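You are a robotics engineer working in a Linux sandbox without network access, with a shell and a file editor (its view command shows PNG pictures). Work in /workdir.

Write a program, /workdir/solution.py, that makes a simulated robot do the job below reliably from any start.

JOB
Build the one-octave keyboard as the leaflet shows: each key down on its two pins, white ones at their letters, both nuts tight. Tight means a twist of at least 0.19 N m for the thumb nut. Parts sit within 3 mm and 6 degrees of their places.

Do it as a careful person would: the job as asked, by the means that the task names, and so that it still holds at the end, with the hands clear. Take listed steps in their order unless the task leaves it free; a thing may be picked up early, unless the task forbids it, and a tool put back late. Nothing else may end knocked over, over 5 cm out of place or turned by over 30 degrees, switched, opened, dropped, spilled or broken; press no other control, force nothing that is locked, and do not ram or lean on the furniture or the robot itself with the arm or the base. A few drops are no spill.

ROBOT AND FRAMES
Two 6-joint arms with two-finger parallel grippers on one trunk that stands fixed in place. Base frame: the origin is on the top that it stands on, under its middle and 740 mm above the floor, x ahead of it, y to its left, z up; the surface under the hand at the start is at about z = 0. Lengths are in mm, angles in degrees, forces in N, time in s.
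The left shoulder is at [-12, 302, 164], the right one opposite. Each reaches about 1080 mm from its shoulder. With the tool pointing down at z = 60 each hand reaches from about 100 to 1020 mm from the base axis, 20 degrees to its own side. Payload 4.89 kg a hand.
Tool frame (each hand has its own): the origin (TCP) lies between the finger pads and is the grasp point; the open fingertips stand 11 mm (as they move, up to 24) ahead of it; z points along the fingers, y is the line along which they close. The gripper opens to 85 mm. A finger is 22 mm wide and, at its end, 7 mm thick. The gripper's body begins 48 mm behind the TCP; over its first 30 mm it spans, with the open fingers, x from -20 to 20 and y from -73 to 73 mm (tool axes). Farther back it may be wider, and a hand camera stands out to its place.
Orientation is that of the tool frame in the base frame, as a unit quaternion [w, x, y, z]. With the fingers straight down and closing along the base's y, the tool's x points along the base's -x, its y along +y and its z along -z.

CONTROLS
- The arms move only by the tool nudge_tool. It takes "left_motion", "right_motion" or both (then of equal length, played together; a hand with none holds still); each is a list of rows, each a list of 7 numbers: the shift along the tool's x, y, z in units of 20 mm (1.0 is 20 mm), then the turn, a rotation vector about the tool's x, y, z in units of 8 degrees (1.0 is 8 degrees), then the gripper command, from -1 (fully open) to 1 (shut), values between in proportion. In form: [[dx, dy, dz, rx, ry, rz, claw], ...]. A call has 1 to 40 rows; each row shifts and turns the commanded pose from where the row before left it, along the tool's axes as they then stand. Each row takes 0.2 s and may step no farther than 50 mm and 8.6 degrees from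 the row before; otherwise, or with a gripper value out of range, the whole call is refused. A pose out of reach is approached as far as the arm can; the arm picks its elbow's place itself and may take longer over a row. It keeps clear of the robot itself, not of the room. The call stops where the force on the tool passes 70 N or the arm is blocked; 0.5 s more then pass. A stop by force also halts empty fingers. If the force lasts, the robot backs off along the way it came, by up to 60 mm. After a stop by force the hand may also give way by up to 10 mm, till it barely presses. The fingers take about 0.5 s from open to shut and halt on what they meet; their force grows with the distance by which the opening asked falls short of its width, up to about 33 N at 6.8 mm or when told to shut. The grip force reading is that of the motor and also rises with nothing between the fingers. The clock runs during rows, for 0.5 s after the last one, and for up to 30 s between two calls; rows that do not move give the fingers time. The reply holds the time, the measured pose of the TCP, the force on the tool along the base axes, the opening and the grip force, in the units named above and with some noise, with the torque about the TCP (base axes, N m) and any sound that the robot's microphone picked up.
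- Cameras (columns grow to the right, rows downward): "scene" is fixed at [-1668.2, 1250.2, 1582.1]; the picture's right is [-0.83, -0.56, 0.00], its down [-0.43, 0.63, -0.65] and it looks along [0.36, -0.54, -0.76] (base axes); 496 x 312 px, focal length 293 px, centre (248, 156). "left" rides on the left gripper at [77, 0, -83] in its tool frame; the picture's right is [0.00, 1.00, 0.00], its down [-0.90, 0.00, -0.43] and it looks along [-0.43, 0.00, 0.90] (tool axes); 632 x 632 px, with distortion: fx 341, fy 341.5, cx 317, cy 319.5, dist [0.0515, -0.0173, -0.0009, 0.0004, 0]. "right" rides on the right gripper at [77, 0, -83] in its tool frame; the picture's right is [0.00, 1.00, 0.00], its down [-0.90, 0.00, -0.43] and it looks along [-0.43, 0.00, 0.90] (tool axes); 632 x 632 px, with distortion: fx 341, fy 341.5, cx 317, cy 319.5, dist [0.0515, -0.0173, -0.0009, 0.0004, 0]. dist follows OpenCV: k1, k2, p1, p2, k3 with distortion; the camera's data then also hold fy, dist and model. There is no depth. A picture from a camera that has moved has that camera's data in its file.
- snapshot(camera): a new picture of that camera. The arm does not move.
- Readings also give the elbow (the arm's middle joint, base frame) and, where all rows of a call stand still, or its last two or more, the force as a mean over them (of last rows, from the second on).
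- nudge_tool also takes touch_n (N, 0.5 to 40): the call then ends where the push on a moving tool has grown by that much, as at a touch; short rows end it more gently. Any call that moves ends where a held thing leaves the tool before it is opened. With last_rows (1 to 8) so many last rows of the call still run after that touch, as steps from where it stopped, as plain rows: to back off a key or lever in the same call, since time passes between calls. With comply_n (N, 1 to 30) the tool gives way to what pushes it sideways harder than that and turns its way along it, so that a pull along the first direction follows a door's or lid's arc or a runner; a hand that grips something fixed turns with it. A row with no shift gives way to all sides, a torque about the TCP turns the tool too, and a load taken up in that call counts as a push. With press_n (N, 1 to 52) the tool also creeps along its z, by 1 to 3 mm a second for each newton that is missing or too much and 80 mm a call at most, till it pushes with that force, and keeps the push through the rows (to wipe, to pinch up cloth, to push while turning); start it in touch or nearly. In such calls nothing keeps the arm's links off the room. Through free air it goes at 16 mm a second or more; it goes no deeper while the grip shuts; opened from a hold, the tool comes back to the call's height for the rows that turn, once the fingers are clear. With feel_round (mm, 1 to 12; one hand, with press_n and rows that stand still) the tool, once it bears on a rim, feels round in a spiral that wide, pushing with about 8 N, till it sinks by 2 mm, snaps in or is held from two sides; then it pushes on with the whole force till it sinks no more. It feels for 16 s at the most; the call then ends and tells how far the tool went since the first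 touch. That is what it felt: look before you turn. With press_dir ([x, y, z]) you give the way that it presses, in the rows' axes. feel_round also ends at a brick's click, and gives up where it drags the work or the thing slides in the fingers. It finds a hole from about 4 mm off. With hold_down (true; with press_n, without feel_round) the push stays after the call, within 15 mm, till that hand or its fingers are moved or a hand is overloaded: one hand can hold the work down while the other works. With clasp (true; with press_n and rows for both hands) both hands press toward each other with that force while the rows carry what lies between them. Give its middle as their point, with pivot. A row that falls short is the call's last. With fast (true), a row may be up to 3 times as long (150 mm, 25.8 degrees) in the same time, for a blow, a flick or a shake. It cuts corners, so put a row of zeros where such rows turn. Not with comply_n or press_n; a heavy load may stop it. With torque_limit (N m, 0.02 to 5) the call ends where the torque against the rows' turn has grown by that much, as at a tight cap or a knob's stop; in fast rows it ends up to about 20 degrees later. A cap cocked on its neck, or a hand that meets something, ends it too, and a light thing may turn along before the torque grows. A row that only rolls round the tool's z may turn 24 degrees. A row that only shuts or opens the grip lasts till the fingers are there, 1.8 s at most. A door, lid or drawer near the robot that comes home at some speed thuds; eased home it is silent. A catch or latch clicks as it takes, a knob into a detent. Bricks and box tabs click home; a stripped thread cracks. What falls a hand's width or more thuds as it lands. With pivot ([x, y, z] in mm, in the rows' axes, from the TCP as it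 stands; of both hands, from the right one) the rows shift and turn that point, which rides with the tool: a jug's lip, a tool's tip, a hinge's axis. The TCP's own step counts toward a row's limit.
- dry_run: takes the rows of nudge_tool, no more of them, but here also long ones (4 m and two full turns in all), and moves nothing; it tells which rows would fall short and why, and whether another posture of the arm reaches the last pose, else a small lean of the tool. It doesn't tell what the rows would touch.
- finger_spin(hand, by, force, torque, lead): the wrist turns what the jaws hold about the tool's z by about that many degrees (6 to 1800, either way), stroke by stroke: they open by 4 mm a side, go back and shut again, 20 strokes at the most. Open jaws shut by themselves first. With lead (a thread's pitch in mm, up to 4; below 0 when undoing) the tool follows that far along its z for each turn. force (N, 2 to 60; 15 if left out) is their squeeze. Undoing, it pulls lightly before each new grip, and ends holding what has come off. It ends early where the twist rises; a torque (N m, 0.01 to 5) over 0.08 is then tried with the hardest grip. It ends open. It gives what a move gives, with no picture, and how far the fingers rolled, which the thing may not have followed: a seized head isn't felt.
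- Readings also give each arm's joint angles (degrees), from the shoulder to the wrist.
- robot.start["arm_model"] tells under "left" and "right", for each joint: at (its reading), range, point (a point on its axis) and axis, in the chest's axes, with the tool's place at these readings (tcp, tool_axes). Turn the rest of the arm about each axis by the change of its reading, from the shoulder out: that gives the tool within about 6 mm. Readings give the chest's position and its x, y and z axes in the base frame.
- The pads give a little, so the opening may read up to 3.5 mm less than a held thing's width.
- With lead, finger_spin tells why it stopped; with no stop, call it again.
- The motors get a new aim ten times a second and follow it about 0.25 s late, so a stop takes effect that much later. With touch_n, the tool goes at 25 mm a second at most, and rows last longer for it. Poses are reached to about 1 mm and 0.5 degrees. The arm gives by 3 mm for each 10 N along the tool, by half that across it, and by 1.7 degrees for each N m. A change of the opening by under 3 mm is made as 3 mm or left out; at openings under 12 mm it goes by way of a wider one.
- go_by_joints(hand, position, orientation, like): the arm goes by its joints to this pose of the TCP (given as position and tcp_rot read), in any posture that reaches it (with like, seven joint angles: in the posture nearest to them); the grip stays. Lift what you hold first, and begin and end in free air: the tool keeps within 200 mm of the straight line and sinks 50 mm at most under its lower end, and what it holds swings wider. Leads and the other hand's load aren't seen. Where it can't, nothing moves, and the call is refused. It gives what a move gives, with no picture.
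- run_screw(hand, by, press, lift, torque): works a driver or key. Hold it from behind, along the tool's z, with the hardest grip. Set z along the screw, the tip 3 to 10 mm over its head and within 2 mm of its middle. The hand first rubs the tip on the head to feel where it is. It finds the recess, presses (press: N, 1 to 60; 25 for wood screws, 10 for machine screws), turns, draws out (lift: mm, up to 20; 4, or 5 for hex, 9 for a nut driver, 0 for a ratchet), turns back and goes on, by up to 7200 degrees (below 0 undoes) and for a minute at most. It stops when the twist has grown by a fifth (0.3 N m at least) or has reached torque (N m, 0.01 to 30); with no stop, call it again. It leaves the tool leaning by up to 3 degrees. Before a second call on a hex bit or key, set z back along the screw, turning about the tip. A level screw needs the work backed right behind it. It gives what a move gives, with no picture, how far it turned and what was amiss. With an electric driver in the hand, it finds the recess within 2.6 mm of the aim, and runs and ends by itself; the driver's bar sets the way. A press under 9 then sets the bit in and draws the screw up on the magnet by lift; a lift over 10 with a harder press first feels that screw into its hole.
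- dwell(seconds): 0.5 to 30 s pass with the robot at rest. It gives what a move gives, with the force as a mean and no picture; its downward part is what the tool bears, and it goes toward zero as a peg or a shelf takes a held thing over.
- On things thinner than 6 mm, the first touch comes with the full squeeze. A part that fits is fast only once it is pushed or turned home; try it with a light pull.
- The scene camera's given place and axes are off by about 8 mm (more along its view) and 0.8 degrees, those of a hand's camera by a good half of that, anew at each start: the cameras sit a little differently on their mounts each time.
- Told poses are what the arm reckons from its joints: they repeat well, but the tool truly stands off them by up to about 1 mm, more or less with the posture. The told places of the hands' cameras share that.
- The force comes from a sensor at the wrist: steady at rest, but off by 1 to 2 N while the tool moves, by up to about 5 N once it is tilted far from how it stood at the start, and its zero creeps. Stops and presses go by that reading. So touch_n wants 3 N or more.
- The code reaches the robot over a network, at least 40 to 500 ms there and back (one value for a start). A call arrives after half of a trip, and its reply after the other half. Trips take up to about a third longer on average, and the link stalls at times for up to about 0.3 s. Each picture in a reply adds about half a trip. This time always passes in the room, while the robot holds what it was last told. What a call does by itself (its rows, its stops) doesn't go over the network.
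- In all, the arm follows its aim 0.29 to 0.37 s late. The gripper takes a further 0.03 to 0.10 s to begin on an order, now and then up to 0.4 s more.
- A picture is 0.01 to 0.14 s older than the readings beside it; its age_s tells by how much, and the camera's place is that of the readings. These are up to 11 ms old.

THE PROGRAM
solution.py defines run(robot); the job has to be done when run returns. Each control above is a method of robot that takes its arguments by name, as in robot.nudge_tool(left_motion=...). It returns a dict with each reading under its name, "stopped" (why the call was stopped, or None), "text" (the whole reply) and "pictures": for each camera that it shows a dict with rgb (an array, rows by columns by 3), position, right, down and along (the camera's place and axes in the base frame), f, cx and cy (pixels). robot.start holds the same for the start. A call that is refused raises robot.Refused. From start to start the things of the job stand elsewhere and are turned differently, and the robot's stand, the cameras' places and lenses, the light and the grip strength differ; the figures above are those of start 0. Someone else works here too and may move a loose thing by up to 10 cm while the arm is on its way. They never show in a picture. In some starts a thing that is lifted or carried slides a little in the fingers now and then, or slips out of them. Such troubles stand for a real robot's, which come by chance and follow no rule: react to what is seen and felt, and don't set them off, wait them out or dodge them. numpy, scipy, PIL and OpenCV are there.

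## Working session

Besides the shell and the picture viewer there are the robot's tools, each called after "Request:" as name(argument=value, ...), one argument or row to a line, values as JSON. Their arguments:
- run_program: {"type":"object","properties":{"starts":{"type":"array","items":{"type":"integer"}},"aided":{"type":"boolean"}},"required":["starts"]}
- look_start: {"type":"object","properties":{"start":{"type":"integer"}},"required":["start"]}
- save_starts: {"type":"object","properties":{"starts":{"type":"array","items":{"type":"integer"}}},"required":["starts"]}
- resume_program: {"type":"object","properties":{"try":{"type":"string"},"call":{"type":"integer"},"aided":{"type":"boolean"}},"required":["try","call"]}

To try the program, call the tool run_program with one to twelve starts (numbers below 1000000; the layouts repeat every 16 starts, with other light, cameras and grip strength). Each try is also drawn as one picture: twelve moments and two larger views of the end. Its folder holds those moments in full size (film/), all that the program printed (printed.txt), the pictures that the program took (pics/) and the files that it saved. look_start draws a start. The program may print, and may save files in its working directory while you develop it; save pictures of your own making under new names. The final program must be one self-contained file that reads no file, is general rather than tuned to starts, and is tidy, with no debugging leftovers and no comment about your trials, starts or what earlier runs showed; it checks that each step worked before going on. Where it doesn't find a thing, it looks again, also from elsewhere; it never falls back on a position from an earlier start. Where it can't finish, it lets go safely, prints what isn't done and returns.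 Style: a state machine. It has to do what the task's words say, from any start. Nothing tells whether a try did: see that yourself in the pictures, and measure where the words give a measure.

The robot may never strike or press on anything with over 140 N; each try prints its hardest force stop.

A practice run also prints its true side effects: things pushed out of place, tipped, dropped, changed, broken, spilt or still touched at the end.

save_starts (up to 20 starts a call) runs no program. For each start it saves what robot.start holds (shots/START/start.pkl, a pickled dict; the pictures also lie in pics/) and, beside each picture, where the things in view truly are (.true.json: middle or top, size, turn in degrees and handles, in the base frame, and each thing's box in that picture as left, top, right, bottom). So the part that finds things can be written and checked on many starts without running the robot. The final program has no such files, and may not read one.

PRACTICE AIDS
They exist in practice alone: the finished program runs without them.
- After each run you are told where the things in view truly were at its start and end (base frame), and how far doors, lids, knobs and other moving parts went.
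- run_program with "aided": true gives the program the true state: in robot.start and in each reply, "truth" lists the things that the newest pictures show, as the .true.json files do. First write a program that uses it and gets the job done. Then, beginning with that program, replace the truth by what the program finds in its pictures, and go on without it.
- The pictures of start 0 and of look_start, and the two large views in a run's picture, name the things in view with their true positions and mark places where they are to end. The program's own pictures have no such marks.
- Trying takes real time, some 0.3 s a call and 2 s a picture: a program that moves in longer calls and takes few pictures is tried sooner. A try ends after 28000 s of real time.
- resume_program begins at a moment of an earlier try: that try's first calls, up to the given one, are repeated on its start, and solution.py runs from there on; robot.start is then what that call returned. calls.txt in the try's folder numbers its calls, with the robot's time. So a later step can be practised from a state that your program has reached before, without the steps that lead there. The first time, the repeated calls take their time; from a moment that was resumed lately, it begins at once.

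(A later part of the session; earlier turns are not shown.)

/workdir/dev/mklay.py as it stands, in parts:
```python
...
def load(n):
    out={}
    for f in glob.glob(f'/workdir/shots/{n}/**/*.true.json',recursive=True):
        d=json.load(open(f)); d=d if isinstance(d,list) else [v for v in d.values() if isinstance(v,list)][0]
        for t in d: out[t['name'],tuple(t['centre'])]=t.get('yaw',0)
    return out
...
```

```bash
cd /workdir; sed -n 196,275p runs/024_start620/log.txt | cut -c1-420
```

```text
477 down [-0.29 -0.58  1.88 -0.24  0.08 -0.37] [1.98 1.77] 0.68 [-0.1, -0.1, 0.9] [0.1, 0.07, 0.01]
487 frame 0.89 0.23 [ 0.33 -0.6  -0.24  0.01]
487 check the key C sharp 0.9 0.8 [-0.37 -0.1   1.28  0.27  0.22  0.81] [1.5  0.93]
487 check the stop rail 0.91 0.94 [ 0.46 -0.11  0.86 -0.15  0.03 -0.33] [0.89 0.82]
487 ===== the left nut 702.4
489 plan right nut [   7.52 -162.83    6.5 ] [ 0.    0.   27.07  0.   -0.    0.  ] False -0.0
492 pre-grasp 0.98 [-0.63 -0.31 -0.16]
494 width 26.0
496 lifted [ 0.42  0.68  0.    0.   -0.   -0.  ]
499 in hand 1.0 [ 0.18  0.54  0.    0.   -0.   -0.  ] 26.0
499 frame 0.89 0.09 [-0.15  0.28 -0.18  0.04]
500   miss [-0.1  -0.57 -0.13  0.23  0.11  0.16]
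501   miss [-0.49  0.44  0.07  0.23  0.11  0.16]
502   miss [ 0.3  -0.37 -0.03 -0.34  0.   -0.3 ]
503 stopped: stopped in row 5 (right hand): the force on the tool changed by as much as was asked; the commanded pose now lies on the row's line, as far along as the tool got
503 nut height 6.23
504 {'stopped': None, 'time': 793.7, 'fingers rolled': 1030.0, 'strokes': 7} [ 393.5 -177.5   96.4] 38.8
506 {'stopped': None, 'time': 855.1, 'fingers rolled': 900.0, 'strokes': 6} [ 392.9 -177.3   92.1] 39.2
508 {'stopped': None, 'time': 894.5, 'fingers rolled': 450.0, 'strokes': 4} [ 393.1 -177.5   93.9] 39.2
510 {'stopped': None, 'time': 930.0, 'fingers rolled': 450.0, 'strokes': 4} [ 392.3 -176.4   94.6] 38.8
512 {'stopped': 'the twist at the wrist rose to the torque asked for', 'time': 969.1, 'fingers rolled': 241.0, 'strokes': 4} [ 392.  -176.3   94.9] 39.2
521 frame 0.84 0.22 [-0.78  0.72 -0.6   0.46]
521 check the left nut 0.91 1.0 [ 0.37 -0.02  1.04 -0.11 -0.51 -0.  ] [1.04]
521 ===== the right nut 978.2
523 plan right nut [  72.93 -291.66    6.5 ] [ -2.4    8.98  28.94 -23.51 -30.64 -72.37] True -0.0
526 pre-grasp 1.0 [-0.14  0.17 -5.72]
528 width 25.5
530 lifted [-0.59  0.34 -0.    0.    0.   -0.  ]
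534 stopped: stopped in row 8 (right hand): the force on the tool changed by as much as was asked; the commanded pose now lies on the row's line, as far along as the tool got
535 put down nut 0 [346.88  -3.84   6.5 ] 0.06
536 ===== the right nut 1018.3
538 plan right nut [346.88  -3.84   6.5 ] [ 0.    0.   27.07  0.   -0.    0.  ] False 0.0
541 pre-grasp 0.98 [ 0.8  -1.3   0.01]
543 width 25.5
545 lifted [-0.28  0.9  -0.    0.    0.   -0.  ]
548 in hand 0.97 [-0.41  0.95  0.    0.    0.   -0.  ] 25.5
548 frame 0.87 0.08 [-0.04  1.05  0.    0.03]
549   miss [-0.22 -0.01 -0.13  0.    0.11 -0.05]
550 stopped: stopped in row 5 (right hand): the force on the tool changed by as much as was asked; the commanded pose now lies on the row's line, as far along as the tool got
550 nut height 4.83
551 {'stopped': None, 'time': 1105.8, 'fingers rolled': 1070.0, 'strokes': 7} [ 390.8 -376.6   94.6] 38.5
553 {'stopped': None, 'time': 1166.6, 'fingers rolled': 900.0, 'strokes': 6} [ 389.8 -377.2   94.5] 38.5
555 {'stopped': None, 'time': 1206.3, 'fingers rolled': 450.0, 'strokes': 4} [ 390.5 -377.7   93.4] 38.8
557 {'stopped': None, 'time': 1237.9, 'fingers rolled': 450.0, 'strokes': 4} [ 389.2 -377.9   96.3] 38.8
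559 {'stopped': None, 'time': 1289.2, 'fingers rolled': 450.0, 'strokes': 6} [ 389.8 -377.5   96.5] 38.8
569 frame 0.84 0.21 [-0.69 -1.71 -0.44 -0.56]
569 check the right nut 0.93 1.0 [-0.05 -0.29  0.99  0.15 -0.17  0.  ] [0.99]
569 ===== the right nut 1300.3
582 {'stopped': None, 'time': 1402.5, 'fingers rolled': 664.0, 'strokes': 9} [ 387.2 -376.6   91.1] 38.5
584 {'stopped': None, 'time': 1463.1, 'fingers rolled': 840.0, 'strokes': 6} [ 386.9 -377.4   95.2] 38.5
586 {'stopped': None, 'time': 1517.0, 'fingers rolled': 450.0, 'strokes': 5} [ 387.5 -377.2   93.6] 38.5
588 {'stopped': None, 'time': 1552.5, 'fingers rolled': 450.0, 'strokes': 4} [ 387.4 -377.5   95.3] 38.5
590 {'stopped': None, 'time': 1615.2, 'fingers rolled': 422.0, 'strokes': 7} [ 386.7 -377.8   94.9] 38.5
600 frame 0.85 0.21 [-1.51  0.08 -0.58 -0.68]
600 check the key A sharp 0.8 0.81 [-0.18  0.16  1.63  0.21  0.65 -0.26] [2.31 0.55]
600 check the left nut 0.94 1.0 [-0.25 -0.85  1.67  0.21 -0.12 -0.  ] [1.67]
600 ===== the right nut 1626.1
613 {'stopped': None, 'time': 1705.1, 'fingers rolled': 494.0, 'strokes': 6} [ 386.4 -377.5   92.4] 39.5
615 {'stopped': None, 'time': 1766.3, 'fingers rolled': 472.0, 'strokes': 8} [ 385.8 -378.    95. ] 38.5
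617 {'stopped': None, 'time': 1806.7, 'fingers rolled': 450.0, 'strokes': 5} [ 385.2 -378.8   94.8] 38.8
619 {'stopped': None, 'time': 1851.7, 'fingers rolled': 450.0, 'strokes': 6} [ 384.8 -378.9   94.5] 38.8
621 {'stopped': None, 'time': 1893.2, 'fingers rolled': 450.0, 'strokes': 6} [ 384.5 -379.1   93.6] 38.8
631 frame 0.81 0.21 [-1.2  -0.74 -0.65 -0.53]
631 check the key A sharp 0.78 0.79 [ 0.27  0.07  1.32  0.4   0.65 -0.28] [2.   0.25]
631 check the left nut 0.96 1.0 [-0.14 -1.09  2.02  0.13 -0.66 -0.  ] [2.02]
631 ===== the right nut 1905.8
644 {'stopped': None, 'time': 1985.1, 'fingers rolled': 499.0, 'strokes': 7} [ 384.5 -378.4   93. ] 38.8
646 {'stopped': None, 'time': 2056.9, 'fingers rolled': 660.0, 'strokes': 9} [ 383.2 -378.6   92.9] 38.8
648 {'stopped': None, 'time': 2123.6, 'fingers rolled': 359.0, 'strokes': 9} [ 383.6 -380.9   95.1] 38.8
650 {'stopped': None, 'time': 2184.7, 'fingers rolled': 449.0, 'strokes': 8} [ 382.5 -379.2   95.8] 38.8
652 {'stopped': None, 'time': 2228.2, 'fingers rolled': 450.0, 'strokes': 5} [ 382.  -380.2   94.6] 38.8
662 frame 0.81 0.24 [-1.17 -0.68 -0.51 -0.67]
662 check the key A sharp 0.82 0.79 [ 0.29  0.03  1.08  0.48  0.45 -0.2 ] [1.56 0.33]
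662 check the left nut 0.93 1.0 [-0.04 -0.96  1.77  0.21 -0.46 -0.  ] [1.77]
664 cpu 93.61
```

```bash
cd /workdir; for s in 609 610 611 613 614 615 616 617 618 621 623; do echo == $s; grep -E "'stopped'" runs/024_start$s/log.txt | cut -c1-300; done
```

```text
== 609
472 {'stopped': None, 'time': 589.7, 'fingers rolled': 1030.0, 'strokes': 7} [ 342.2 -195.    96.1] 37.8
474 {'stopped': None, 'time': 650.9, 'fingers rolled': 900.0, 'strokes': 6} [ 341.5 -194.5   93.9] 37.8
476 {'stopped': 'the twist at the wrist rose to the torque asked for', 'time': 685.7, 'fingers rolled': 229.0, 'strokes': 4} [ 339.7 -193.8   95.2] 38.2
503 {'stopped': None, 'time': 784.8, 'fingers rolled': 1070.0, 'strokes': 7} [ 342.6 -394.1   97. ] 37.8
505 {'stopped': None, 'time': 845.0, 'fingers rolled': 900.0, 'strokes': 6} [ 342.  -393.7   93.9] 37.8
507 {'stopped': 'the twist at the wrist rose to the torque asked for', 'time': 878.2, 'fingers rolled': 213.0, 'strokes': 4} [ 341.8 -394.4   95.2] 38.2
== 610
488 {'stopped': None, 'time': 633.5, 'fingers rolled': 1030.0, 'strokes': 7} [ 330.7 -186.8   94.9] 38.3
490 {'stopped': None, 'time': 695.4, 'fingers rolled': 900.0, 'strokes': 6} [ 329.2 -186.6   92.5] 38.3
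492 {'stopped': None, 'time': 735.5, 'fingers rolled': 450.0, 'strokes': 4} [ 329.4 -186.2   94.2] 38.9
494 {'stopped': 'the twist at the wrist rose to the torque asked for', 'time': 794.6, 'fingers rolled': 370.0, 'strokes': 8} [ 328.9 -186.1   94.8] 38.9
534 {'stopped': None, 'time': 934.6, 'fingers rolled': 1070.0, 'strokes': 7} [ 335.6 -385.7   92.8] 38.0
536 {'stopped': None, 'time': 996.5, 'fingers rolled': 900.0, 'strokes': 6} [ 335.6 -385.8   93.4] 38.3
538 {'stopped': None, 'time': 1047.6, 'fingers rolled': 450.0, 'strokes': 6} [ 334.7 -386.2   94.6] 38.3
540 {'stopped': None, 'time': 1088.1, 'fingers rolled': 450.0, 'strokes': 6} [ 334.5 -386.7   94.2] 38.9
542 {'stopped': None, 'time': 1149.2, 'fingers rolled': 450.0, 'strokes': 7} [ 334.3 -386.6   93.7] 38.3
565 {'stopped': None, 'time': 1253.4, 'fingers rolled': 551.0, 'strokes': 9} [ 333.8 -386.2   92.4] 39.6
567 {'stopped': None, 'time': 1329.7, 'fingers rolled': 737.0, 'strokes': 9} [ 333.4 -386.7   92.8] 38.9
569 {'stopped': None, 'time': 1374.1, 'fingers rolled': 450.0, 'strokes': 6} [ 333.3 -387.4   94.6] 38.9
571 {'stopped': 'the twist at the wrist rose to the torque asked for', 'time': 1416.4, 'fingers rolled': 410.0, 'strokes': 5} [ 333.  -386.9   94. ] 39.2
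== 611
444 {'stopped': None, 'time': 600.6, 'fingers rolled': 1020.0, 'strokes': 7} [392.1 -87.9  96.9] 38.5
446 {'stopped': None, 'time': 663.7, 'fingers rolled': 900.0, 'strokes': 6} [392.2 -87.5  94.6] 38.2
448 {'stopped': 'the twist at the wrist rose to the torque asked for', 'time': 699.4, 'fingers rolled': 252.0, 'strokes': 4} [391.6 -87.4  94.4] 38.5
476 {'stopped': None, 'time': 795.9, 'fingers rolled': 1050.0, 'strokes': 7} [ 398.  -288.4   97.3] 38.2
478 {'stopped': None, 'time': 858.8, 'fingers rolled': 900.0, 'strokes': 6} [ 397.5 -288.4   94.9] 38.2
480 {'stopped': 'the twist at the wrist rose to the torque asked for', 'time': 893.6, 'fingers rolled': 211.0, 'strokes': 4} [ 396.9 -288.7   94.4] 38.5
== 613
452 {'stopped': None, 'time': 653.1, 'fingers rolled': 1020.0, 'strokes': 7} [361.4 -82.   96.6] 37.9
454 {'stopped': None, 'time': 717.9, 'fingers rolled': 900.0, 'strokes': 6} [361.  -80.7  93.7] 37.9
456 {'stopped': 'the twist at the wrist rose to the torque asked for', 'time': 754.7, 'fingers rolled': 251.0, 'strokes': 4} [360.4 -80.2  94.8] 38.4
481 {'stopped': None, 'time': 863.1, 'fingers rolled': 990.0, 'strokes': 7} [ 361.9 -281.5   97.3] 38.8
483 {'stopped': None, 'time': 928.2, 'fingers rolled': 900.0, 'strokes': 6} [ 361.9 -281.9   95. ] 38.8
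485 {'stopped': 'the twist at the wrist rose to the torque asked for', 'time': 965.2, 'fingers rolled': 302.0, 'strokes': 4} [ 361.4 -282.2   93.7] 39.2
== 614
480 {'stopped': None, 'time': 666.4, 'fingers rolled': 1080.0, 'strokes': 7} [394.   74.6  95.9] 38.5
482 {'stopped': None, 'time': 729.3, 'fingers rolled': 900.0, 'strokes': 6} [393.4  74.9  92.9] 38.1
484 {'stopped': 'the twist at the wrist rose to the torque asked for', 'time': 801.0, 'fingers rolled': 421.0, 'strokes': 9} [392.8  75.7  94.2] 38.5
513 {'stopped': None, 'time': 913.4, 'fingers rolled': 1030.0, 'strokes': 7} [ 392.7 -125.    96.7] 38.5
515 {'stopped': None, 'time': 976.4, 'fingers rolled': 900.0, 'strokes': 6} [ 391.8 -125.    93.9] 38.5
517 {'stopped': 'the twist at the wrist rose to the torque asked for', 'time': 1012.4, 'fingers rolled': 251.0, 'strokes': 4} [ 391.4 -125.3   94.9] 38.5
== 615
531 {'stopped': None, 'time': 691.5, 'fingers rolled': 1060.0, 'strokes': 7} [ 380.1 -278.7   93.1] 38.5
533 {'stopped': None, 'time': 753.1, 'fingers rolled': 900.0, 'strokes': 6} [ 379.2 -278.1   93.3] 39.2
535 {'stopped': 'the twist at the wrist rose to the torque asked for', 'time': 787.3, 'fingers rolled': 202.0, 'strokes': 4} [ 378.4 -278.    95. ] 38.5
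574 {'stopped': None, 'time': 909.2, 'fingers rolled': 1090.0, 'strokes': 7} [ 404.2 -475.9   96.4] 38.5
576 {'stopped': None, 'time': 972.5, 'fingers rolled': 900.0, 'strokes': 6} [ 404.3 -476.1   93.7] 38.5
578 {'stopped': 'the twist at the wrist rose to the torque asked for', 'time': 1007.2, 'fingers rolled': 181.0, 'strokes': 4} [ 404.5 -476.1   94.5] 38.5
== 616
575 {'stopped': None, 'time': 745.7, 'fingers rolled': 1040.0, 'strokes': 7} [ 372.2 -193.    96.1] 39.5
577 {'stopped': None, 'time': 809.0, 'fingers rolled': 900.0, 'strokes': 6} [ 371.7 -192.8   91.8] 39.1
579 {'stopped': None, 'time': 849.4, 'fingers rolled': 450.0, 'strokes': 4} [ 371.8 -193.    94. ] 39.1
581 {'stopped': None, 'time': 894.2, 'fingers rolled': 450.0, 'strokes': 6} [ 371.4 -192.7   94.6] 39.1
583 {'stopped': None, 'time': 965.5, 'fingers rolled': 435.0, 'strokes': 8} [ 370.9 -192.4   93.7] 39.5
606 {'stopped': None, 'time': 1047.1, 'fingers rolled': 509.0, 'strokes': 7} [ 371.1 -191.7   91.5] 39.1
608 {'stopped': None, 'time': 1121.8, 'fingers rolled': 606.0, 'strokes': 8} [ 369.7 -191.4   93.5] 38.8
610 {'stopped': None, 'time': 1169.7, 'fingers rolled': 450.0, 'strokes': 6} [ 369.6 -191.4   95.2] 39.1
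612 {'stopped': None, 'time': 1204.5, 'fingers rolled': 450.0, 'strokes': 4} [ 369.1 -191.    95.1] 38.8
614 {'stopped': 'the twist at the wrist rose to the torque asked for', 'time': 1241.6, 'fingers rolled': 172.0, 'strokes': 5} [ 369.1 -190.9   95.2] 39.5
640 {'stopped': None, 'time': 1334.7, 'fingers rolled': 1070.0, 'strokes': 7} [ 376.  -391.2   95.4] 39.5
642 {'stopped': None, 'time': 1397.5, 'fingers rolled': 900.0, 'strokes': 6} [ 376.4 -391.1   91.8] 38.4
644 {'stopped': None, 'time': 1450.2, 'fingers rolled': 450.0, 'strokes': 5} [ 376.1 -392.8   94. ] 38.8
646 {'stopped': None, 'time': 1491.6, 'fingers rolled': 450.0, 'strokes': 4} [ 375.6 -392.    95.3] 39.1
648 {'stopped': None, 'time': 1552.5, 'fingers rolled': 435.0, 'strokes': 6} [ 375.6 -392.5   93.6] 39.5
671 {'stopped': None, 'time': 1647.8, 'fingers rolled': 506.0, 'strokes': 8} [ 374.8 -392.3   92.4] 39.1
673 {'stopped': 'the twist at the wrist rose to the torque asked for', 'time': 1728.2, 'fingers rolled': 776.0, 'strokes': 9} [ 373.9 -392.6   94.1] 38.8
== 617
474 {'stopped': None, 'time': 659.1, 'fingers rolled': 1070.0, 'strokes': 7} [ 370.5 -370.7   95. ] 38.8
476 {'stopped': None, 'time': 720.1, 'fingers rolled': 900.0, 'strokes': 6} [ 369.4 -370.3   91.8] 38.4
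478 {'stopped': None, 'time': 780.2, 'fingers rolled': 450.0, 'strokes': 7} [ 368.8 -370.6   94.9] 38.8
480 {'stopped': 'the twist at the wrist rose to the torque asked for', 'time': 810.0, 'fingers rolled': 272.0, 'strokes': 4} [ 369. -370.   95.] 39.2
519 {'stopped': None, 'time': 936.9, 'fingers rolled': 1100.0, 'strokes': 7} [ 381.1 -569.    96. ] 39.2
521 {'stopped': None, 'time': 999.5, 'fingers rolled': 900.0, 'strokes': 6} [ 381.5 -569.5   93.5] 38.8
523 {'stopped': 'the twist at the wrist rose to the torque asked for', 'time': 1065.5, 'fingers rolled': 389.0, 'strokes': 8} [ 381.4 -570.3   94.7] 39.6
== 618
487 {'stopped': None, 'time': 612.6, 'fingers rolled': 1020.0, 'strokes': 7} [386.2 -97.1  97.1] 38.4
489 {'stopped': None, 'time': 673.2, 'fingers rolled': 900.0, 'strokes': 6} [385.7 -97.   94.6] 38.4
491 {'stopped': 'the twist at the wrist rose to the torque asked for', 'time': 707.9, 'fingers rolled': 256.0, 'strokes': 4} [384.7 -97.   93.2] 38.4
517 {'stopped': None, 'time': 804.3, 'fingers rolled': 1050.0, 'strokes': 7} [ 382.7 -296.2   97.4] 38.4
519 {'stopped': None, 'time': 865.4, 'fingers rolled': 900.0, 'strokes': 6} [ 382.5 -296.6   93.6] 38.4
521 {'stopped': 'the twist at the wrist rose to the torque asked for', 'time': 899.5, 'fingers rolled': 230.0, 'strokes': 4} [ 382.4 -296.7   94. ] 38.4
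== 621
484 {'stopped': None, 'time': 613.8, 'fingers rolled': 1040.0, 'strokes': 7} [ 382.1 -174.3   97. ] 38.4
486 {'stopped': None, 'time': 679.2, 'fingers rolled': 900.0, 'strokes': 6} [ 381.7 -174.    93.9] 38.0
488 {'stopped': 'the twist at the wrist rose to the torque asked for', 'time': 714.6, 'fingers rolled': 226.0, 'strokes': 4} [ 381.2 -173.3   94.9] 38.4
512 {'stopped': None, 'time': 805.8, 'fingers rolled': 1070.0, 'strokes': 7} [ 389.3 -373.8   96.4] 38.4
514 {'stopped': None, 'time': 869.3, 'fingers rolled': 900.0, 'strokes': 6} [ 389.6 -374.    92.6] 38.0
516 {'stopped': 'the twist at the wrist rose to the torque asked for', 'time': 904.3, 'fingers rolled': 201.0, 'strokes': 4} [ 389.3 -374.2   94.6] 38.4
== 623
472 {'stopped': None, 'time': 621.5, 'fingers rolled': 1020.0, 'strokes': 7} [395.1 -90.8  97.4] 38.7
474 {'stopped': None, 'time': 683.3, 'fingers rolled': 900.0, 'strokes': 6} [395.  -91.   94.6] 38.7
476 {'stopped': None, 'time': 734.8, 'fingers rolled': 450.0, 'strokes': 6} [394.8 -89.9  93.9] 39.0
478 {'stopped': 'the twist at the wrist rose to the torque asked for', 'time': 785.2, 'fingers rolled': 337.0, 'strokes': 7} [395.1 -89.9  95. ] 39.7
504 {'stopped': None, 'time': 878.1, 'fingers rolled': 1050.0, 'strokes': 7} [ 386.3 -290.9   97.2] 38.4
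506 {'stopped': None, 'time': 940.1, 'fingers rolled': 900.0, 'strokes': 6} [ 386.2 -290.4   93.7] 38.4
508 {'stopped': None, 'time': 1000.6, 'fingers rolled': 450.0, 'strokes': 7} [ 386.  -290.4   93.8] 38.4
510 {'stopped': None, 'time': 1042.2, 'fingers rolled': 450.0, 'strokes': 5} [ 385.8 -290.9   95.2] 38.4
512 {'stopped': 'the twist at the wrist rose to the torque asked for', 'time': 1071.8, 'fingers rolled': 178.0, 'strokes': 4} [ 385.5 -291.1   94.2] 38.7
```

```bash
cd /workdir; ls runs/024_start620; grep -n "finger_spin" runs/024_start620/calls.txt | cut -c1-400 | head -30; grep -n "finger_spin" runs/024_start609/calls.txt | cut -c1-400
```

```text
calls.pkl
calls.txt
film
film.png
log.txt
pics
printed.txt
solution.py
states.pkl
504:504 793.7 s finger_spin
506:506 855.1 s finger_spin
508:508 894.5 s finger_spin
510:510 930.0 s finger_spin
512:512 969.1 s finger_spin
551:551 1105.8 s finger_spin
553:553 1166.6 s finger_spin
555:555 1206.3 s finger_spin
557:557 1237.9 s finger_spin
559:559 1289.2 s finger_spin
582:582 1402.5 s finger_spin
584:584 1463.1 s finger_spin
586:586 1517.0 s finger_spin
588:588 1552.5 s finger_spin
590:590 1615.2 s finger_spin
613:613 1705.1 s finger_spin
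615:615 1766.3 s finger_spin
617:617 1806.7 s finger_spin
619:619 1851.7 s finger_spin
621:621 1893.2 s finger_spin
644:644 1985.1 s finger_spin
646:646 2056.9 s finger_spin
648:648 2123.6 s finger_spin
650:650 2184.7 s finger_spin
652:652 2228.2 s finger_spin
472:472 589.7 s finger_spin
474:474 650.9 s finger_spin
476:476 685.7 s finger_spin
503:503 784.8 s finger_spin
505:505 845.0 s finger_spin
507:507 878.2 s finger_spin
```

```bash
cd /workdir; cat dev/hook.py; cat dev/mkres.py; cat dev/build.sh; sed -n 1,140p src/e_job.py
```

```text
# ---- development hook
import pickle as _pickle, time as _time
np.set_printoptions(suppress=True, linewidth=200, precision=2)
_calls = []
PATIENCE = 2800
_out = open("log.txt", "w")


def log(*a):
    print(len(_calls), *[round(float(x), 2) if isinstance(x, (float, np.floating)) else x for x in a], file=_out, flush=True)


_states = {}
_RESUME = None


def save_state(job):
    _states[len(_calls)] = dict(frame=job.frame.pose.tolist(), loose=[_dump(p) for p in job.loose], lost=[_dump(p) for p in job.lost], berths=[b.tolist() for b in job.berths], wall={k: float(v) for k, v in job.rig.wall.items()},
                                mounts=[a.mount.tolist() for a in job.rig.arms], seats=[(s.filled, bool(s.down), s.tight) for s in job.seats], model=job.rig.robot.start["arm_model"])
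    _pickle.dump(_states, open("states.pkl", "wb"))


_seeks = []


def _dump(t):
    return (t.kind, t.shape.roll, t.pose.tolist())


def save_seek(job, kind, views):
    _seeks.append(dict(call=len(_calls), kind=kind, frame=job.frame.pose.tolist(), filled=[s.filled for s in job.seats], seat=job.seats.index(job.seat), loose=[_dump(p) for p in job.loose]))
    _pickle.dump(_seeks, open("seeks.pkl", "wb"))


def dev_drop(job): pass
def dev_bias(seat): return 0
def dev_look(arm): pass
def dev_rolls(r): return r
def dev_seeks(): return 9


def resumed(job):
    s = _RESUME
    if s:
        job.loose, job.lost = ([Thing(rolled(k, r), np.array(p)) for k, r, p in s[n]] for n in ("loose", "lost")); job.rig.wall = s.get("wall", job.rig.wall); job.rig.make_room(job.loose); job.berths = [np.array(b) for b in s["berths"]] if "berths" in s else [pose(s["frame"][0][3] - 15, y) for y in np.arange(*s["span"], 12.0)]
        for a, m in zip(job.rig.arms, s["mounts"]): a.mount[:] = m
        for seat, v in zip(job.seats, s["seats"]): seat.filled, seat.down, seat.tight = v
        job.frame = Thing(assembly([t for t in job.seats if t.filled]), np.array(s["frame"]))
        return job.choose


class _Spy:
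    def __init__(self, robot):
        self._r = robot; self.start = robot.start; self.Refused = robot.Refused
        if _RESUME: self.start = {"arm_model": _RESUME["model"], **_RESUME["readings"], **robot.start}

    def __getattr__(self, name):
        def call(**kw):
            r = getattr(self._r, name)(**kw)
            _calls.append((name, kw, {k: ({c: {a: b for a, b in p.items() if a != "rgb"} for c, p in v.items()} if k == "pictures" else v) for k, v in r.items()}))
            return r
        return call


_run = run


def run(robot):
    t = _time.process_time()
    import os; log(os.getcwd())
    try:
        _run(_Spy(robot))
    except BaseException:
        import traceback; log(traceback.format_exc()); print("CRASH", traceback.format_exc()[-300:])
    finally:
        log("cpu", _time.process_time() - t)
        _pickle.dump(({k: v for k, v in robot.start.items() if k != "pictures"}, _calls), open("calls.pkl", "wb"))
"""mkres.py RUN CALL [extra.py]: builds solution.py so that it goes on from the state saved at that call."""
import sys,pickle,os
run,n=sys.argv[1],int(sys.argv[2]); d='/workdir/runs/'+run
S=pickle.load(open(d+'/states.pkl','rb')); print(sorted(S)); s=S[n]
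start,calls=pickle.load(open(d+'/calls.pkl','rb'))
r=next(c[2] for c in calls[:n][::-1] if 'left_position' in c[2])
s['readings']={k:v for k,v in r.items() if k not in('pictures','truth','text')}
extra=''.join(open(f).read() for f in sys.argv[3:])
open('/tmp/x_res.py','w').write(extra+'\n_RESUME = '+repr(s).replace('np.float64','float').replace('np.int64','int')+'\n')
os.system('sh /workdir/dev/build.sh /tmp/x_res.py')
cd /workdir; cat src/[a-e]_*.py dev/hook.py $1 > solution.py; python3 -m pyflakes solution.py 2>/dev/null | head

# ---------------------------------------------------------------- seats and grips

class Seat:
    """A place on the frame and the shape of the part that goes there. Its guides' tips are at height entry."""

    def __init__(self, name, kind, place, entry):
        self.name, self.kind, self.shape, self.pose, self.entry = name, kind, SHAPES[kind], place, entry
        self.filled = self.down = self.tight = False
        self.spots = np.array([(x, self.shape.middle[1] * (x < 0), 0) for x in PRESS_AT[kind]])
        self.high_spot = None     # where to press on a part that is not down
        self.tries = self.slides = self.misses = self.presses = 0

    @property
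    def done(self):
        return self.filled and self.down and (self.tight or self.kind != "nut")

    @property
    def wants_work(self):
        return not self.done and (self.presses < 4 or not self.filled)

    def heights(self, off):
        """How high the part stands at the spots where it may be pressed, if it is off its place by this pose."""
        return apply(off, self.spots)[:, 2]

    def takes(self, part, frame):
        """Whether a part is on this seat's guides."""
        off = inv(frame.pose @ self.pose) @ part.pose
        ends = apply(off, [(-60, 0, 0), (60, 0, 0)]) if self.kind != "nut" else np.zeros((1, 3))
        return (part.shape is self.shape and norm(off[:2, 3]) < 3 and off[2, 3] < 8 and off[2, 2] > 0.98
                and abs(ends[:, 1]).max() < 3.5 and (off[0, 0] > 0 or self.kind not in KEYS))


def leaflet_order():
    return ([Seat("the felt rail", "felt rail", pose(PEG_X, 0, BOARD_Z, 90), PEG_Z)]
            + [Seat(f"the key {note} sharp", "sharp", pose(0, y, KEY_Z), PIN_Z) for note, y in zip("CDFGA", SHARP_Y)]
            + [Seat(f"the key {note}", note, pose(0, TAIL_Y[note], KEY_Z), PIN_Z) for note in NOTES]
            + [Seat("the stop rail", "stop rail", pose(STUD_X, 0, POST_Z, 90), STUD_Z)]
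            + [Seat(f"the {name} nut", "nut", pose(STUD_X, side * STUD_Y, RAIL_Z), STUD_Z)
               for name, side in (("left", 1), ("right", -1))])


def grips(shape, for_seat):
    """Ways to hold a part, as tool poses in its frame, each with a cost."""
    heights, turns = {3: 0}, {0: 0, 180: 0}     # of the fingertips over the part's underside
    tilts = (0, 12, -12, 24, -24) if for_seat else (0, 12, -12, 24, -24, 36, -36)
    if shape.kind == "nut":
        spots, turns = {0: 0}, {turn: 0 for turn in range(-165, 181, 15)}
        heights, tilts = (heights, (0,)) if for_seat else ({3: 0, shape.height - 5: 30}, tilts)
        if shape.roll == 90:
            spots, turns = {0: 0, 4: 30, -4: 30, 8: 60, -8: 60}, {0: 0, 180: 100}
    elif not for_seat:
        spots = {x: 0.2 * abs(x - 25 * (shape.kind in KEYS)) for x in range(-72, int(shape.high[0]) - 12, 12)}
        heights = {3: 0, shape.height - 8: 15, shape.height - 5: 50}
    elif shape.kind in KEYS:
        spots, turns = {62: 0, 78: 10, 40: 12, 22: 20, 95: 30}, {0: 0, 180: 30}
        heights = {7: 0} if shape.kind in NOTES else heights
    else:
        spots = {12: 0, -12: 0, 40: 15, -40: 15, 70: 40, -70: 40}
    for x, height, turn, tilt in itertools.product(spots, heights, turns, tilts):
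        if for_seat and shape.kind.endswith("rail") and (x > 0) != (turn == 180):     # the camera is to see a hole
            continue
        sink = abs(np.sin(np.radians(tilt))) * (height < 6)     # a low grip is by the pads' lower corners
        tips = pose(x, 0, height + 5 * sink, turn, tilt)
        grip = tips @ pose(-6 * np.sign(tilt * sink), 0, fingertip(shape.width)) @ DOWN
        if finger_gap(grip, shape.opening, [Thing(shape, np.eye(4))]) > 2:
            yield spots[x] + heights[height] + turns[turn] + 3 * abs(tilt), grip


def plain_grips(shape):
    """The grips from straight above that reach farthest down."""
    return [(cost, grip) for cost, grip in grips(shape, False)
            if grip[2, 2] < -0.999 and grip[2, 3] < 4 + fingertip(shape.width)]


class Take:
    """A way to take a part up. The closing fingers roll the part about its length by this angle."""

    def __init__(self, arm, part, grip, roll, narrower):
        self.arm, self.part, self.grip = arm, part, grip
        self.opening = part.shape.opening + round(abs(roll) / 4) - narrower
        axis = pose(z=part.shape.height / 2)
        self.approach = axis @ pose(roll=roll) @ inv(axis) @ grip
        tips = [(x, y * self.opening / 2, fingertip(self.opening)) for y in (-1, 1) for x in (-11, 11)]
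        higher_tip = apply(self.approach, tips)[:, 2].reshape(2, 2).min(1).max()
        self.depth = part.shape.height - higher_tip

    @property
    def tool(self):
        return self.part.pose @ self.approach

    @property
    def near(self):
        """Where the hand has a close look before it goes down."""
        return self.tool @ pose(z=-36)


def finger_gap(tool, opening, things):
    points = apply(tool, hand_points(opening))
    return min([thing.gaps(points).min() for thing in things if norm(thing.middle - tool[:3, 3]) < 330] + [50])


def room_round(part, things):
    points = apply(part.pose, part.shape.hull)
    return min([thing.gaps(points).min() for thing in things if norm(thing.middle - part.middle) < 400] + [50])


def let_go_pose(kind, place, grip):
    """Where a part is when it is let go. A white key leans nose down, with the fingers over its neighbours."""
    if kind not in NOTES:
        return place
    place = place @ pose(pitch=-2.5)
    lowest = apply(place @ grip, hand_points(12))[:, 2].min()
    return raised(place, max(0.0, KEY_Z + 17.5 - lowest))


# ---------------------------------------------------------------- the job

PATIENCE = 7000.0     # seconds
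STEREO = ((0, -70), (0, 70), (85, 0))
# For each quarter turn of a nut: its middle's height when taken and when let go, and its place on the pads.
QUARTER_TURNS = ((4.5, 15.5, 9, 1.5), (12.7, 11.5, 1, 3))
DRAGS = ((-70, -40, -18, 0, 18, 40, 70), (-25, -16, -8, 0, 8, 16, 25), (0,), (-6, -3, 0, 3, 6))     # x, y, z, yaw
HOVER = 14.0     # how far over a part the fingers stop before they press on it
RUB = (pose(0, -2.5), None, pose(0, 0), pose(0, 2), None, pose(2, 0), pose(-2, 0), pose(0, 0), None)
PECKS = ((0, 0), (0, 0), (1.1, 0), (-1.1, 0), (0, 1.1), (0, -1.1))     # offsets for a part that misses its guides


class Job:
    """The state machine. Each state is a method that returns the next one."""

    def __init__(self, robot):
        self.rig = Rig(robot, self.around)
        self.seats = leaflet_order()
        self.frame = None     # with the parts that are on it
        self.loose = []     # the parts whose places are known
        self.lost = []     # the parts that have to be found again, where they last were
        self.berths = []     # places on the table where a part may be laid
        self.snags = []     # places where a grasp has failed
        self.seat = self.arm = self.part = self.take = self.goal = None
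```

```bash
cd /workdir; cat > /tmp/sp.py <<'E'
import pickle,sys
for run in sys.argv[1:]:
    s,calls=pickle.load(open('runs/%s/calls.pkl'%run,'rb'))
    print('==',run)
    for i,(n,kw,r) in enumerate(calls):
        if n=='finger_spin':
            h=kw['hand']
            t=r['text']
            print(i+1,kw['by'],r['time'],r.get('fingers rolled'),r.get('strokes'),r['stopped'],r[h+'_position'],r[h+'_force'],r[h+'_ft_torque'],r[h+'_gripper_width'], [k for k in r if not k.startswith(('left','right','chest')) and k not in('time','text','pictures','stopped','fingers rolled','strokes')])
            last=r
    print(last['text'])
E
python3 /tmp/sp.py 024_start620 024_start609 | cut -c1-600
```

```text
== 024_start620
504 1800 793.7 1030.0 7 None [393.5, -177.5, 96.4] [0.2, -0.5, -0.5] [0.04, 0.05, -0.02] 38.8 ['head pan, tilt']
506 900 855.1 900.0 6 None [392.9, -177.3, 92.1] [0.7, -0.3, -0.3] [0.0, 0.12, -0.03] 39.2 ['head pan, tilt']
508 450 894.5 450.0 4 None [393.1, -177.5, 93.9] [-0.1, -0.5, -0.3] [0.03, 0.0, -0.01] 39.2 ['head pan, tilt']
510 450 930.0 450.0 4 None [392.3, -176.4, 94.6] [-0.1, -0.1, -0.2] [-0.01, 0.03, -0.02] 38.8 ['head pan, tilt']
512 450 969.1 241.0 4 the twist at the wrist rose to the torque asked for [392.0, -176.3, 94.9] [-0.4, 0.0, -0.4] [-0.03, -0.03, -0.01] 39.2 ['head pan, tilt']
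551 1800 1105.8 1070.0 7 None [390.8, -376.6, 94.6] [0.2, 0.4, -0.1] [-0.09, 0.03, -0.03] 38.5 ['head pan, tilt']
553 900 1166.6 900.0 6 None [389.8, -377.2, 94.5] [0.1, 0.4, -0.3] [-0.09, 0.03, -0.01] 38.5 ['head pan, tilt']
555 450 1206.3 450.0 4 None [390.5, -377.7, 93.4] [0.7, 0.0, -0.1] [-0.05, 0.11, -0.02] 38.8 ['head pan, tilt']
557 450 1237.9 450.0 4 None [389.2, -377.9, 96.3] [0.8, -0.4, 0.3] [0.02, 0.13, -0.02] 38.8 ['head pan, tilt']
559 450 1289.2 450.0 6 None [389.8, -377.5, 96.5] [-0.1, -0.4, -0.1] [0.01, 0.0, -0.03] 38.8 ['head pan, tilt']
582 1800 1402.5 664.0 9 None [387.2, -376.6, 91.1] [0.0, -0.1, 0.1] [-0.01, 0.02, -0.02] 38.5 ['head pan, tilt']
584 900 1463.1 840.0 6 None [386.9, -377.4, 95.2] [0.0, 0.3, -0.1] [-0.06, 0.01, -0.05] 38.5 ['head pan, tilt']
586 450 1517.0 450.0 5 None [387.5, -377.2, 93.6] [-0.7, 0.2, 0.5] [-0.04, -0.08, -0.03] 38.5 ['head pan, tilt']
588 450 1552.5 450.0 4 None [387.4, -377.5, 95.3] [-0.2, -0.1, 0.1] [0.0, -0.01, -0.01] 38.5 ['head pan, tilt']
590 450 1615.2 422.0 7 None [386.7, -377.8, 94.9] [0.0, 0.2, -0.2] [-0.06, 0.01, -0.03] 38.5 ['head pan, tilt']
613 1800 1705.1 494.0 6 None [386.4, -377.5, 92.4] [-0.6, -0.1, 0.3] [-0.01, -0.07, -0.03] 39.5 ['head pan, tilt']
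615 900 1766.3 472.0 8 None [385.8, -378.0, 95.0] [0.0, -0.3, 0.0] [0.01, 0.01, -0.03] 38.5 ['head pan, tilt']
617 450 1806.7 450.0 5 None [385.2, -378.8, 94.8] [-0.3, 0.3, 0.1] [-0.06, -0.03, -0.03] 38.8 ['head pan, tilt']
619 450 1851.7 450.0 6 None [384.8, -378.9, 94.5] [-0.2, 0.1, -0.2] [-0.04, -0.02, -0.05] 38.8 ['head pan, tilt']
621 450 1893.2 450.0 6 None [384.5, -379.1, 93.6] [-0.3, 0.1, -0.3] [-0.04, -0.04, -0.04] 38.8 ['head pan, tilt']
644 1800 1985.1 499.0 7 None [384.5, -378.4, 93.0] [-0.3, -0.6, 0.3] [0.05, -0.01, -0.03] 38.8 ['head pan, tilt']
646 900 2056.9 660.0 9 None [383.2, -378.6, 92.9] [-0.6, 0.1, 0.0] [-0.04, -0.1, -0.05] 38.8 ['head pan, tilt']
648 450 2123.6 359.0 9 None [383.6, -380.9, 95.1] [-0.7, 0.3, -0.4] [-0.08, -0.1, -0.05] 38.8 ['head pan, tilt']
650 450 2184.7 449.0 8 None [382.5, -379.2, 95.8] [-0.5, 0.3, 0.0] [-0.07, -0.05, -0.04] 38.8 ['head pan, tilt']
652 450 2228.2 450.0 5 None [382.0, -380.2, 94.6] [-0.5, 0.2, 0.1] [-0.06, -0.07, -0.04] 38.8 ['head pan, tilt']
time: 2228.2
left_position: [415.9, 426.0, 499.7]
left_tcp_rot: [0.0, -0.001, 1.0, -0.002]
left_force: [-0.1, 1.0, -0.4]
left_mean force: [0.19, 0.82, -0.36]
left_ft_torque: [-0.14, 0.03, -0.05]
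left_gripper_width: 30.5
left_gripper_force: 0.0
left_joint angles: [-23.2, -16.8, 0.0, 80.9, 64.1, 89.8, -23.2]
left_elbow: [-50.1, 365.0, 570.9]
right_position: [382.0, -380.2, 94.6]
right_tcp_rot: [0.003, 0.884, 0.467, -0.002]
right_force: [-0.5, 0.2, 0.1]
right_mean force: [-0.59, -0.08, 0.06]
right_ft_torque: [-0.06, -0.07, -0.04]
right_gripper_width: 38.8
right_gripper_force: 0.0
right_joint angles: [-17.0, -15.9, 0.0, 143.0, 127.1, 90.5, 107.3]
right_elbow: [-50.1, -378.9, 573.0]
chest position: [0.1, 0.1, 164.0]
chest axes: [[1.0, 0.0, 0.0], [0.0, 1.0, 0.0], [0.0, 0.0, 1.0]]
head pan, tilt: [-22.8, 64.9]
fingers rolled: 450.0
strokes: 5
== 024_start609
472 1800 589.7 1030.0 7 None [342.2, -195.0, 96.1] [0.5, -0.5, -0.5] [0.05, 0.09, 0.0] 37.8 []
474 900 650.9 900.0 6 None [341.5, -194.5, 93.9] [0.1, -0.4, -0.7] [0.03, 0.02, 0.01] 37.8 []
476 450 685.7 229.0 4 the twist at the wrist rose to the torque asked for [339.7, -193.8, 95.2] [0.2, -0.5, -0.5] [0.06, 0.01, 0.02] 38.2 []
503 1800 784.8 1070.0 7 None [342.6, -394.1, 97.0] [0.2, -0.6, 0.1] [0.09, 0.03, 0.04] 37.8 []
505 900 845.0 900.0 6 None [342.0, -393.7, 93.9] [0.5, -0.8, 0.0] [0.1, 0.06, 0.0] 37.8 []
507 450 878.2 213.0 4 the twist at the wrist rose to the torque asked for [341.8, -394.4, 95.2] [0.3, -0.4, 0.2] [0.06, 0.04, 0.03] 38.2 []
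time: 878.2
left_position: [415.0, 425.3, 500.1]
left_tcp_rot: [0.0, 0.001, 1.0, 0.001]
left_force: [0.6, 0.3, -0.2]
left_mean force: [0.71, 0.25, -0.09]
left_ft_torque: [-0.03, 0.09, -0.01]
left_gripper_width: 60.5
left_gripper_force: 0.0
left_joint angles: [-22.9, -16.9, 0.0, 81.0, 64.1, 90.1, -23.0]
left_elbow: [-51.1, 364.8, 571.0]
right_position: [341.8, -394.4, 95.2]
right_tcp_rot: [-0.007, 0.238, 0.971, 0.005]
right_force: [0.3, -0.4, 0.2]
right_mean force: [0.26, -0.37, 0.4]
right_ft_torque: [0.06, 0.04, 0.03]
right_gripper_width: 38.2
right_gripper_force: 0.1
right_joint angles: [-23.5, -24.9, 0.0, 147.4, 121.7, 89.5, 4.0]
right_elbow: [-100.9, -342.2, 549.8]
chest position: [0.1, -0.0, 163.9]
chest axes: [[1.0, 0.0, 0.0], [0.0, 1.0, 0.0], [0.0, 0.0, 1.0]]
fingers rolled: 213.0
strokes: 4
stopped: the twist at the wrist rose to the torque asked for
```

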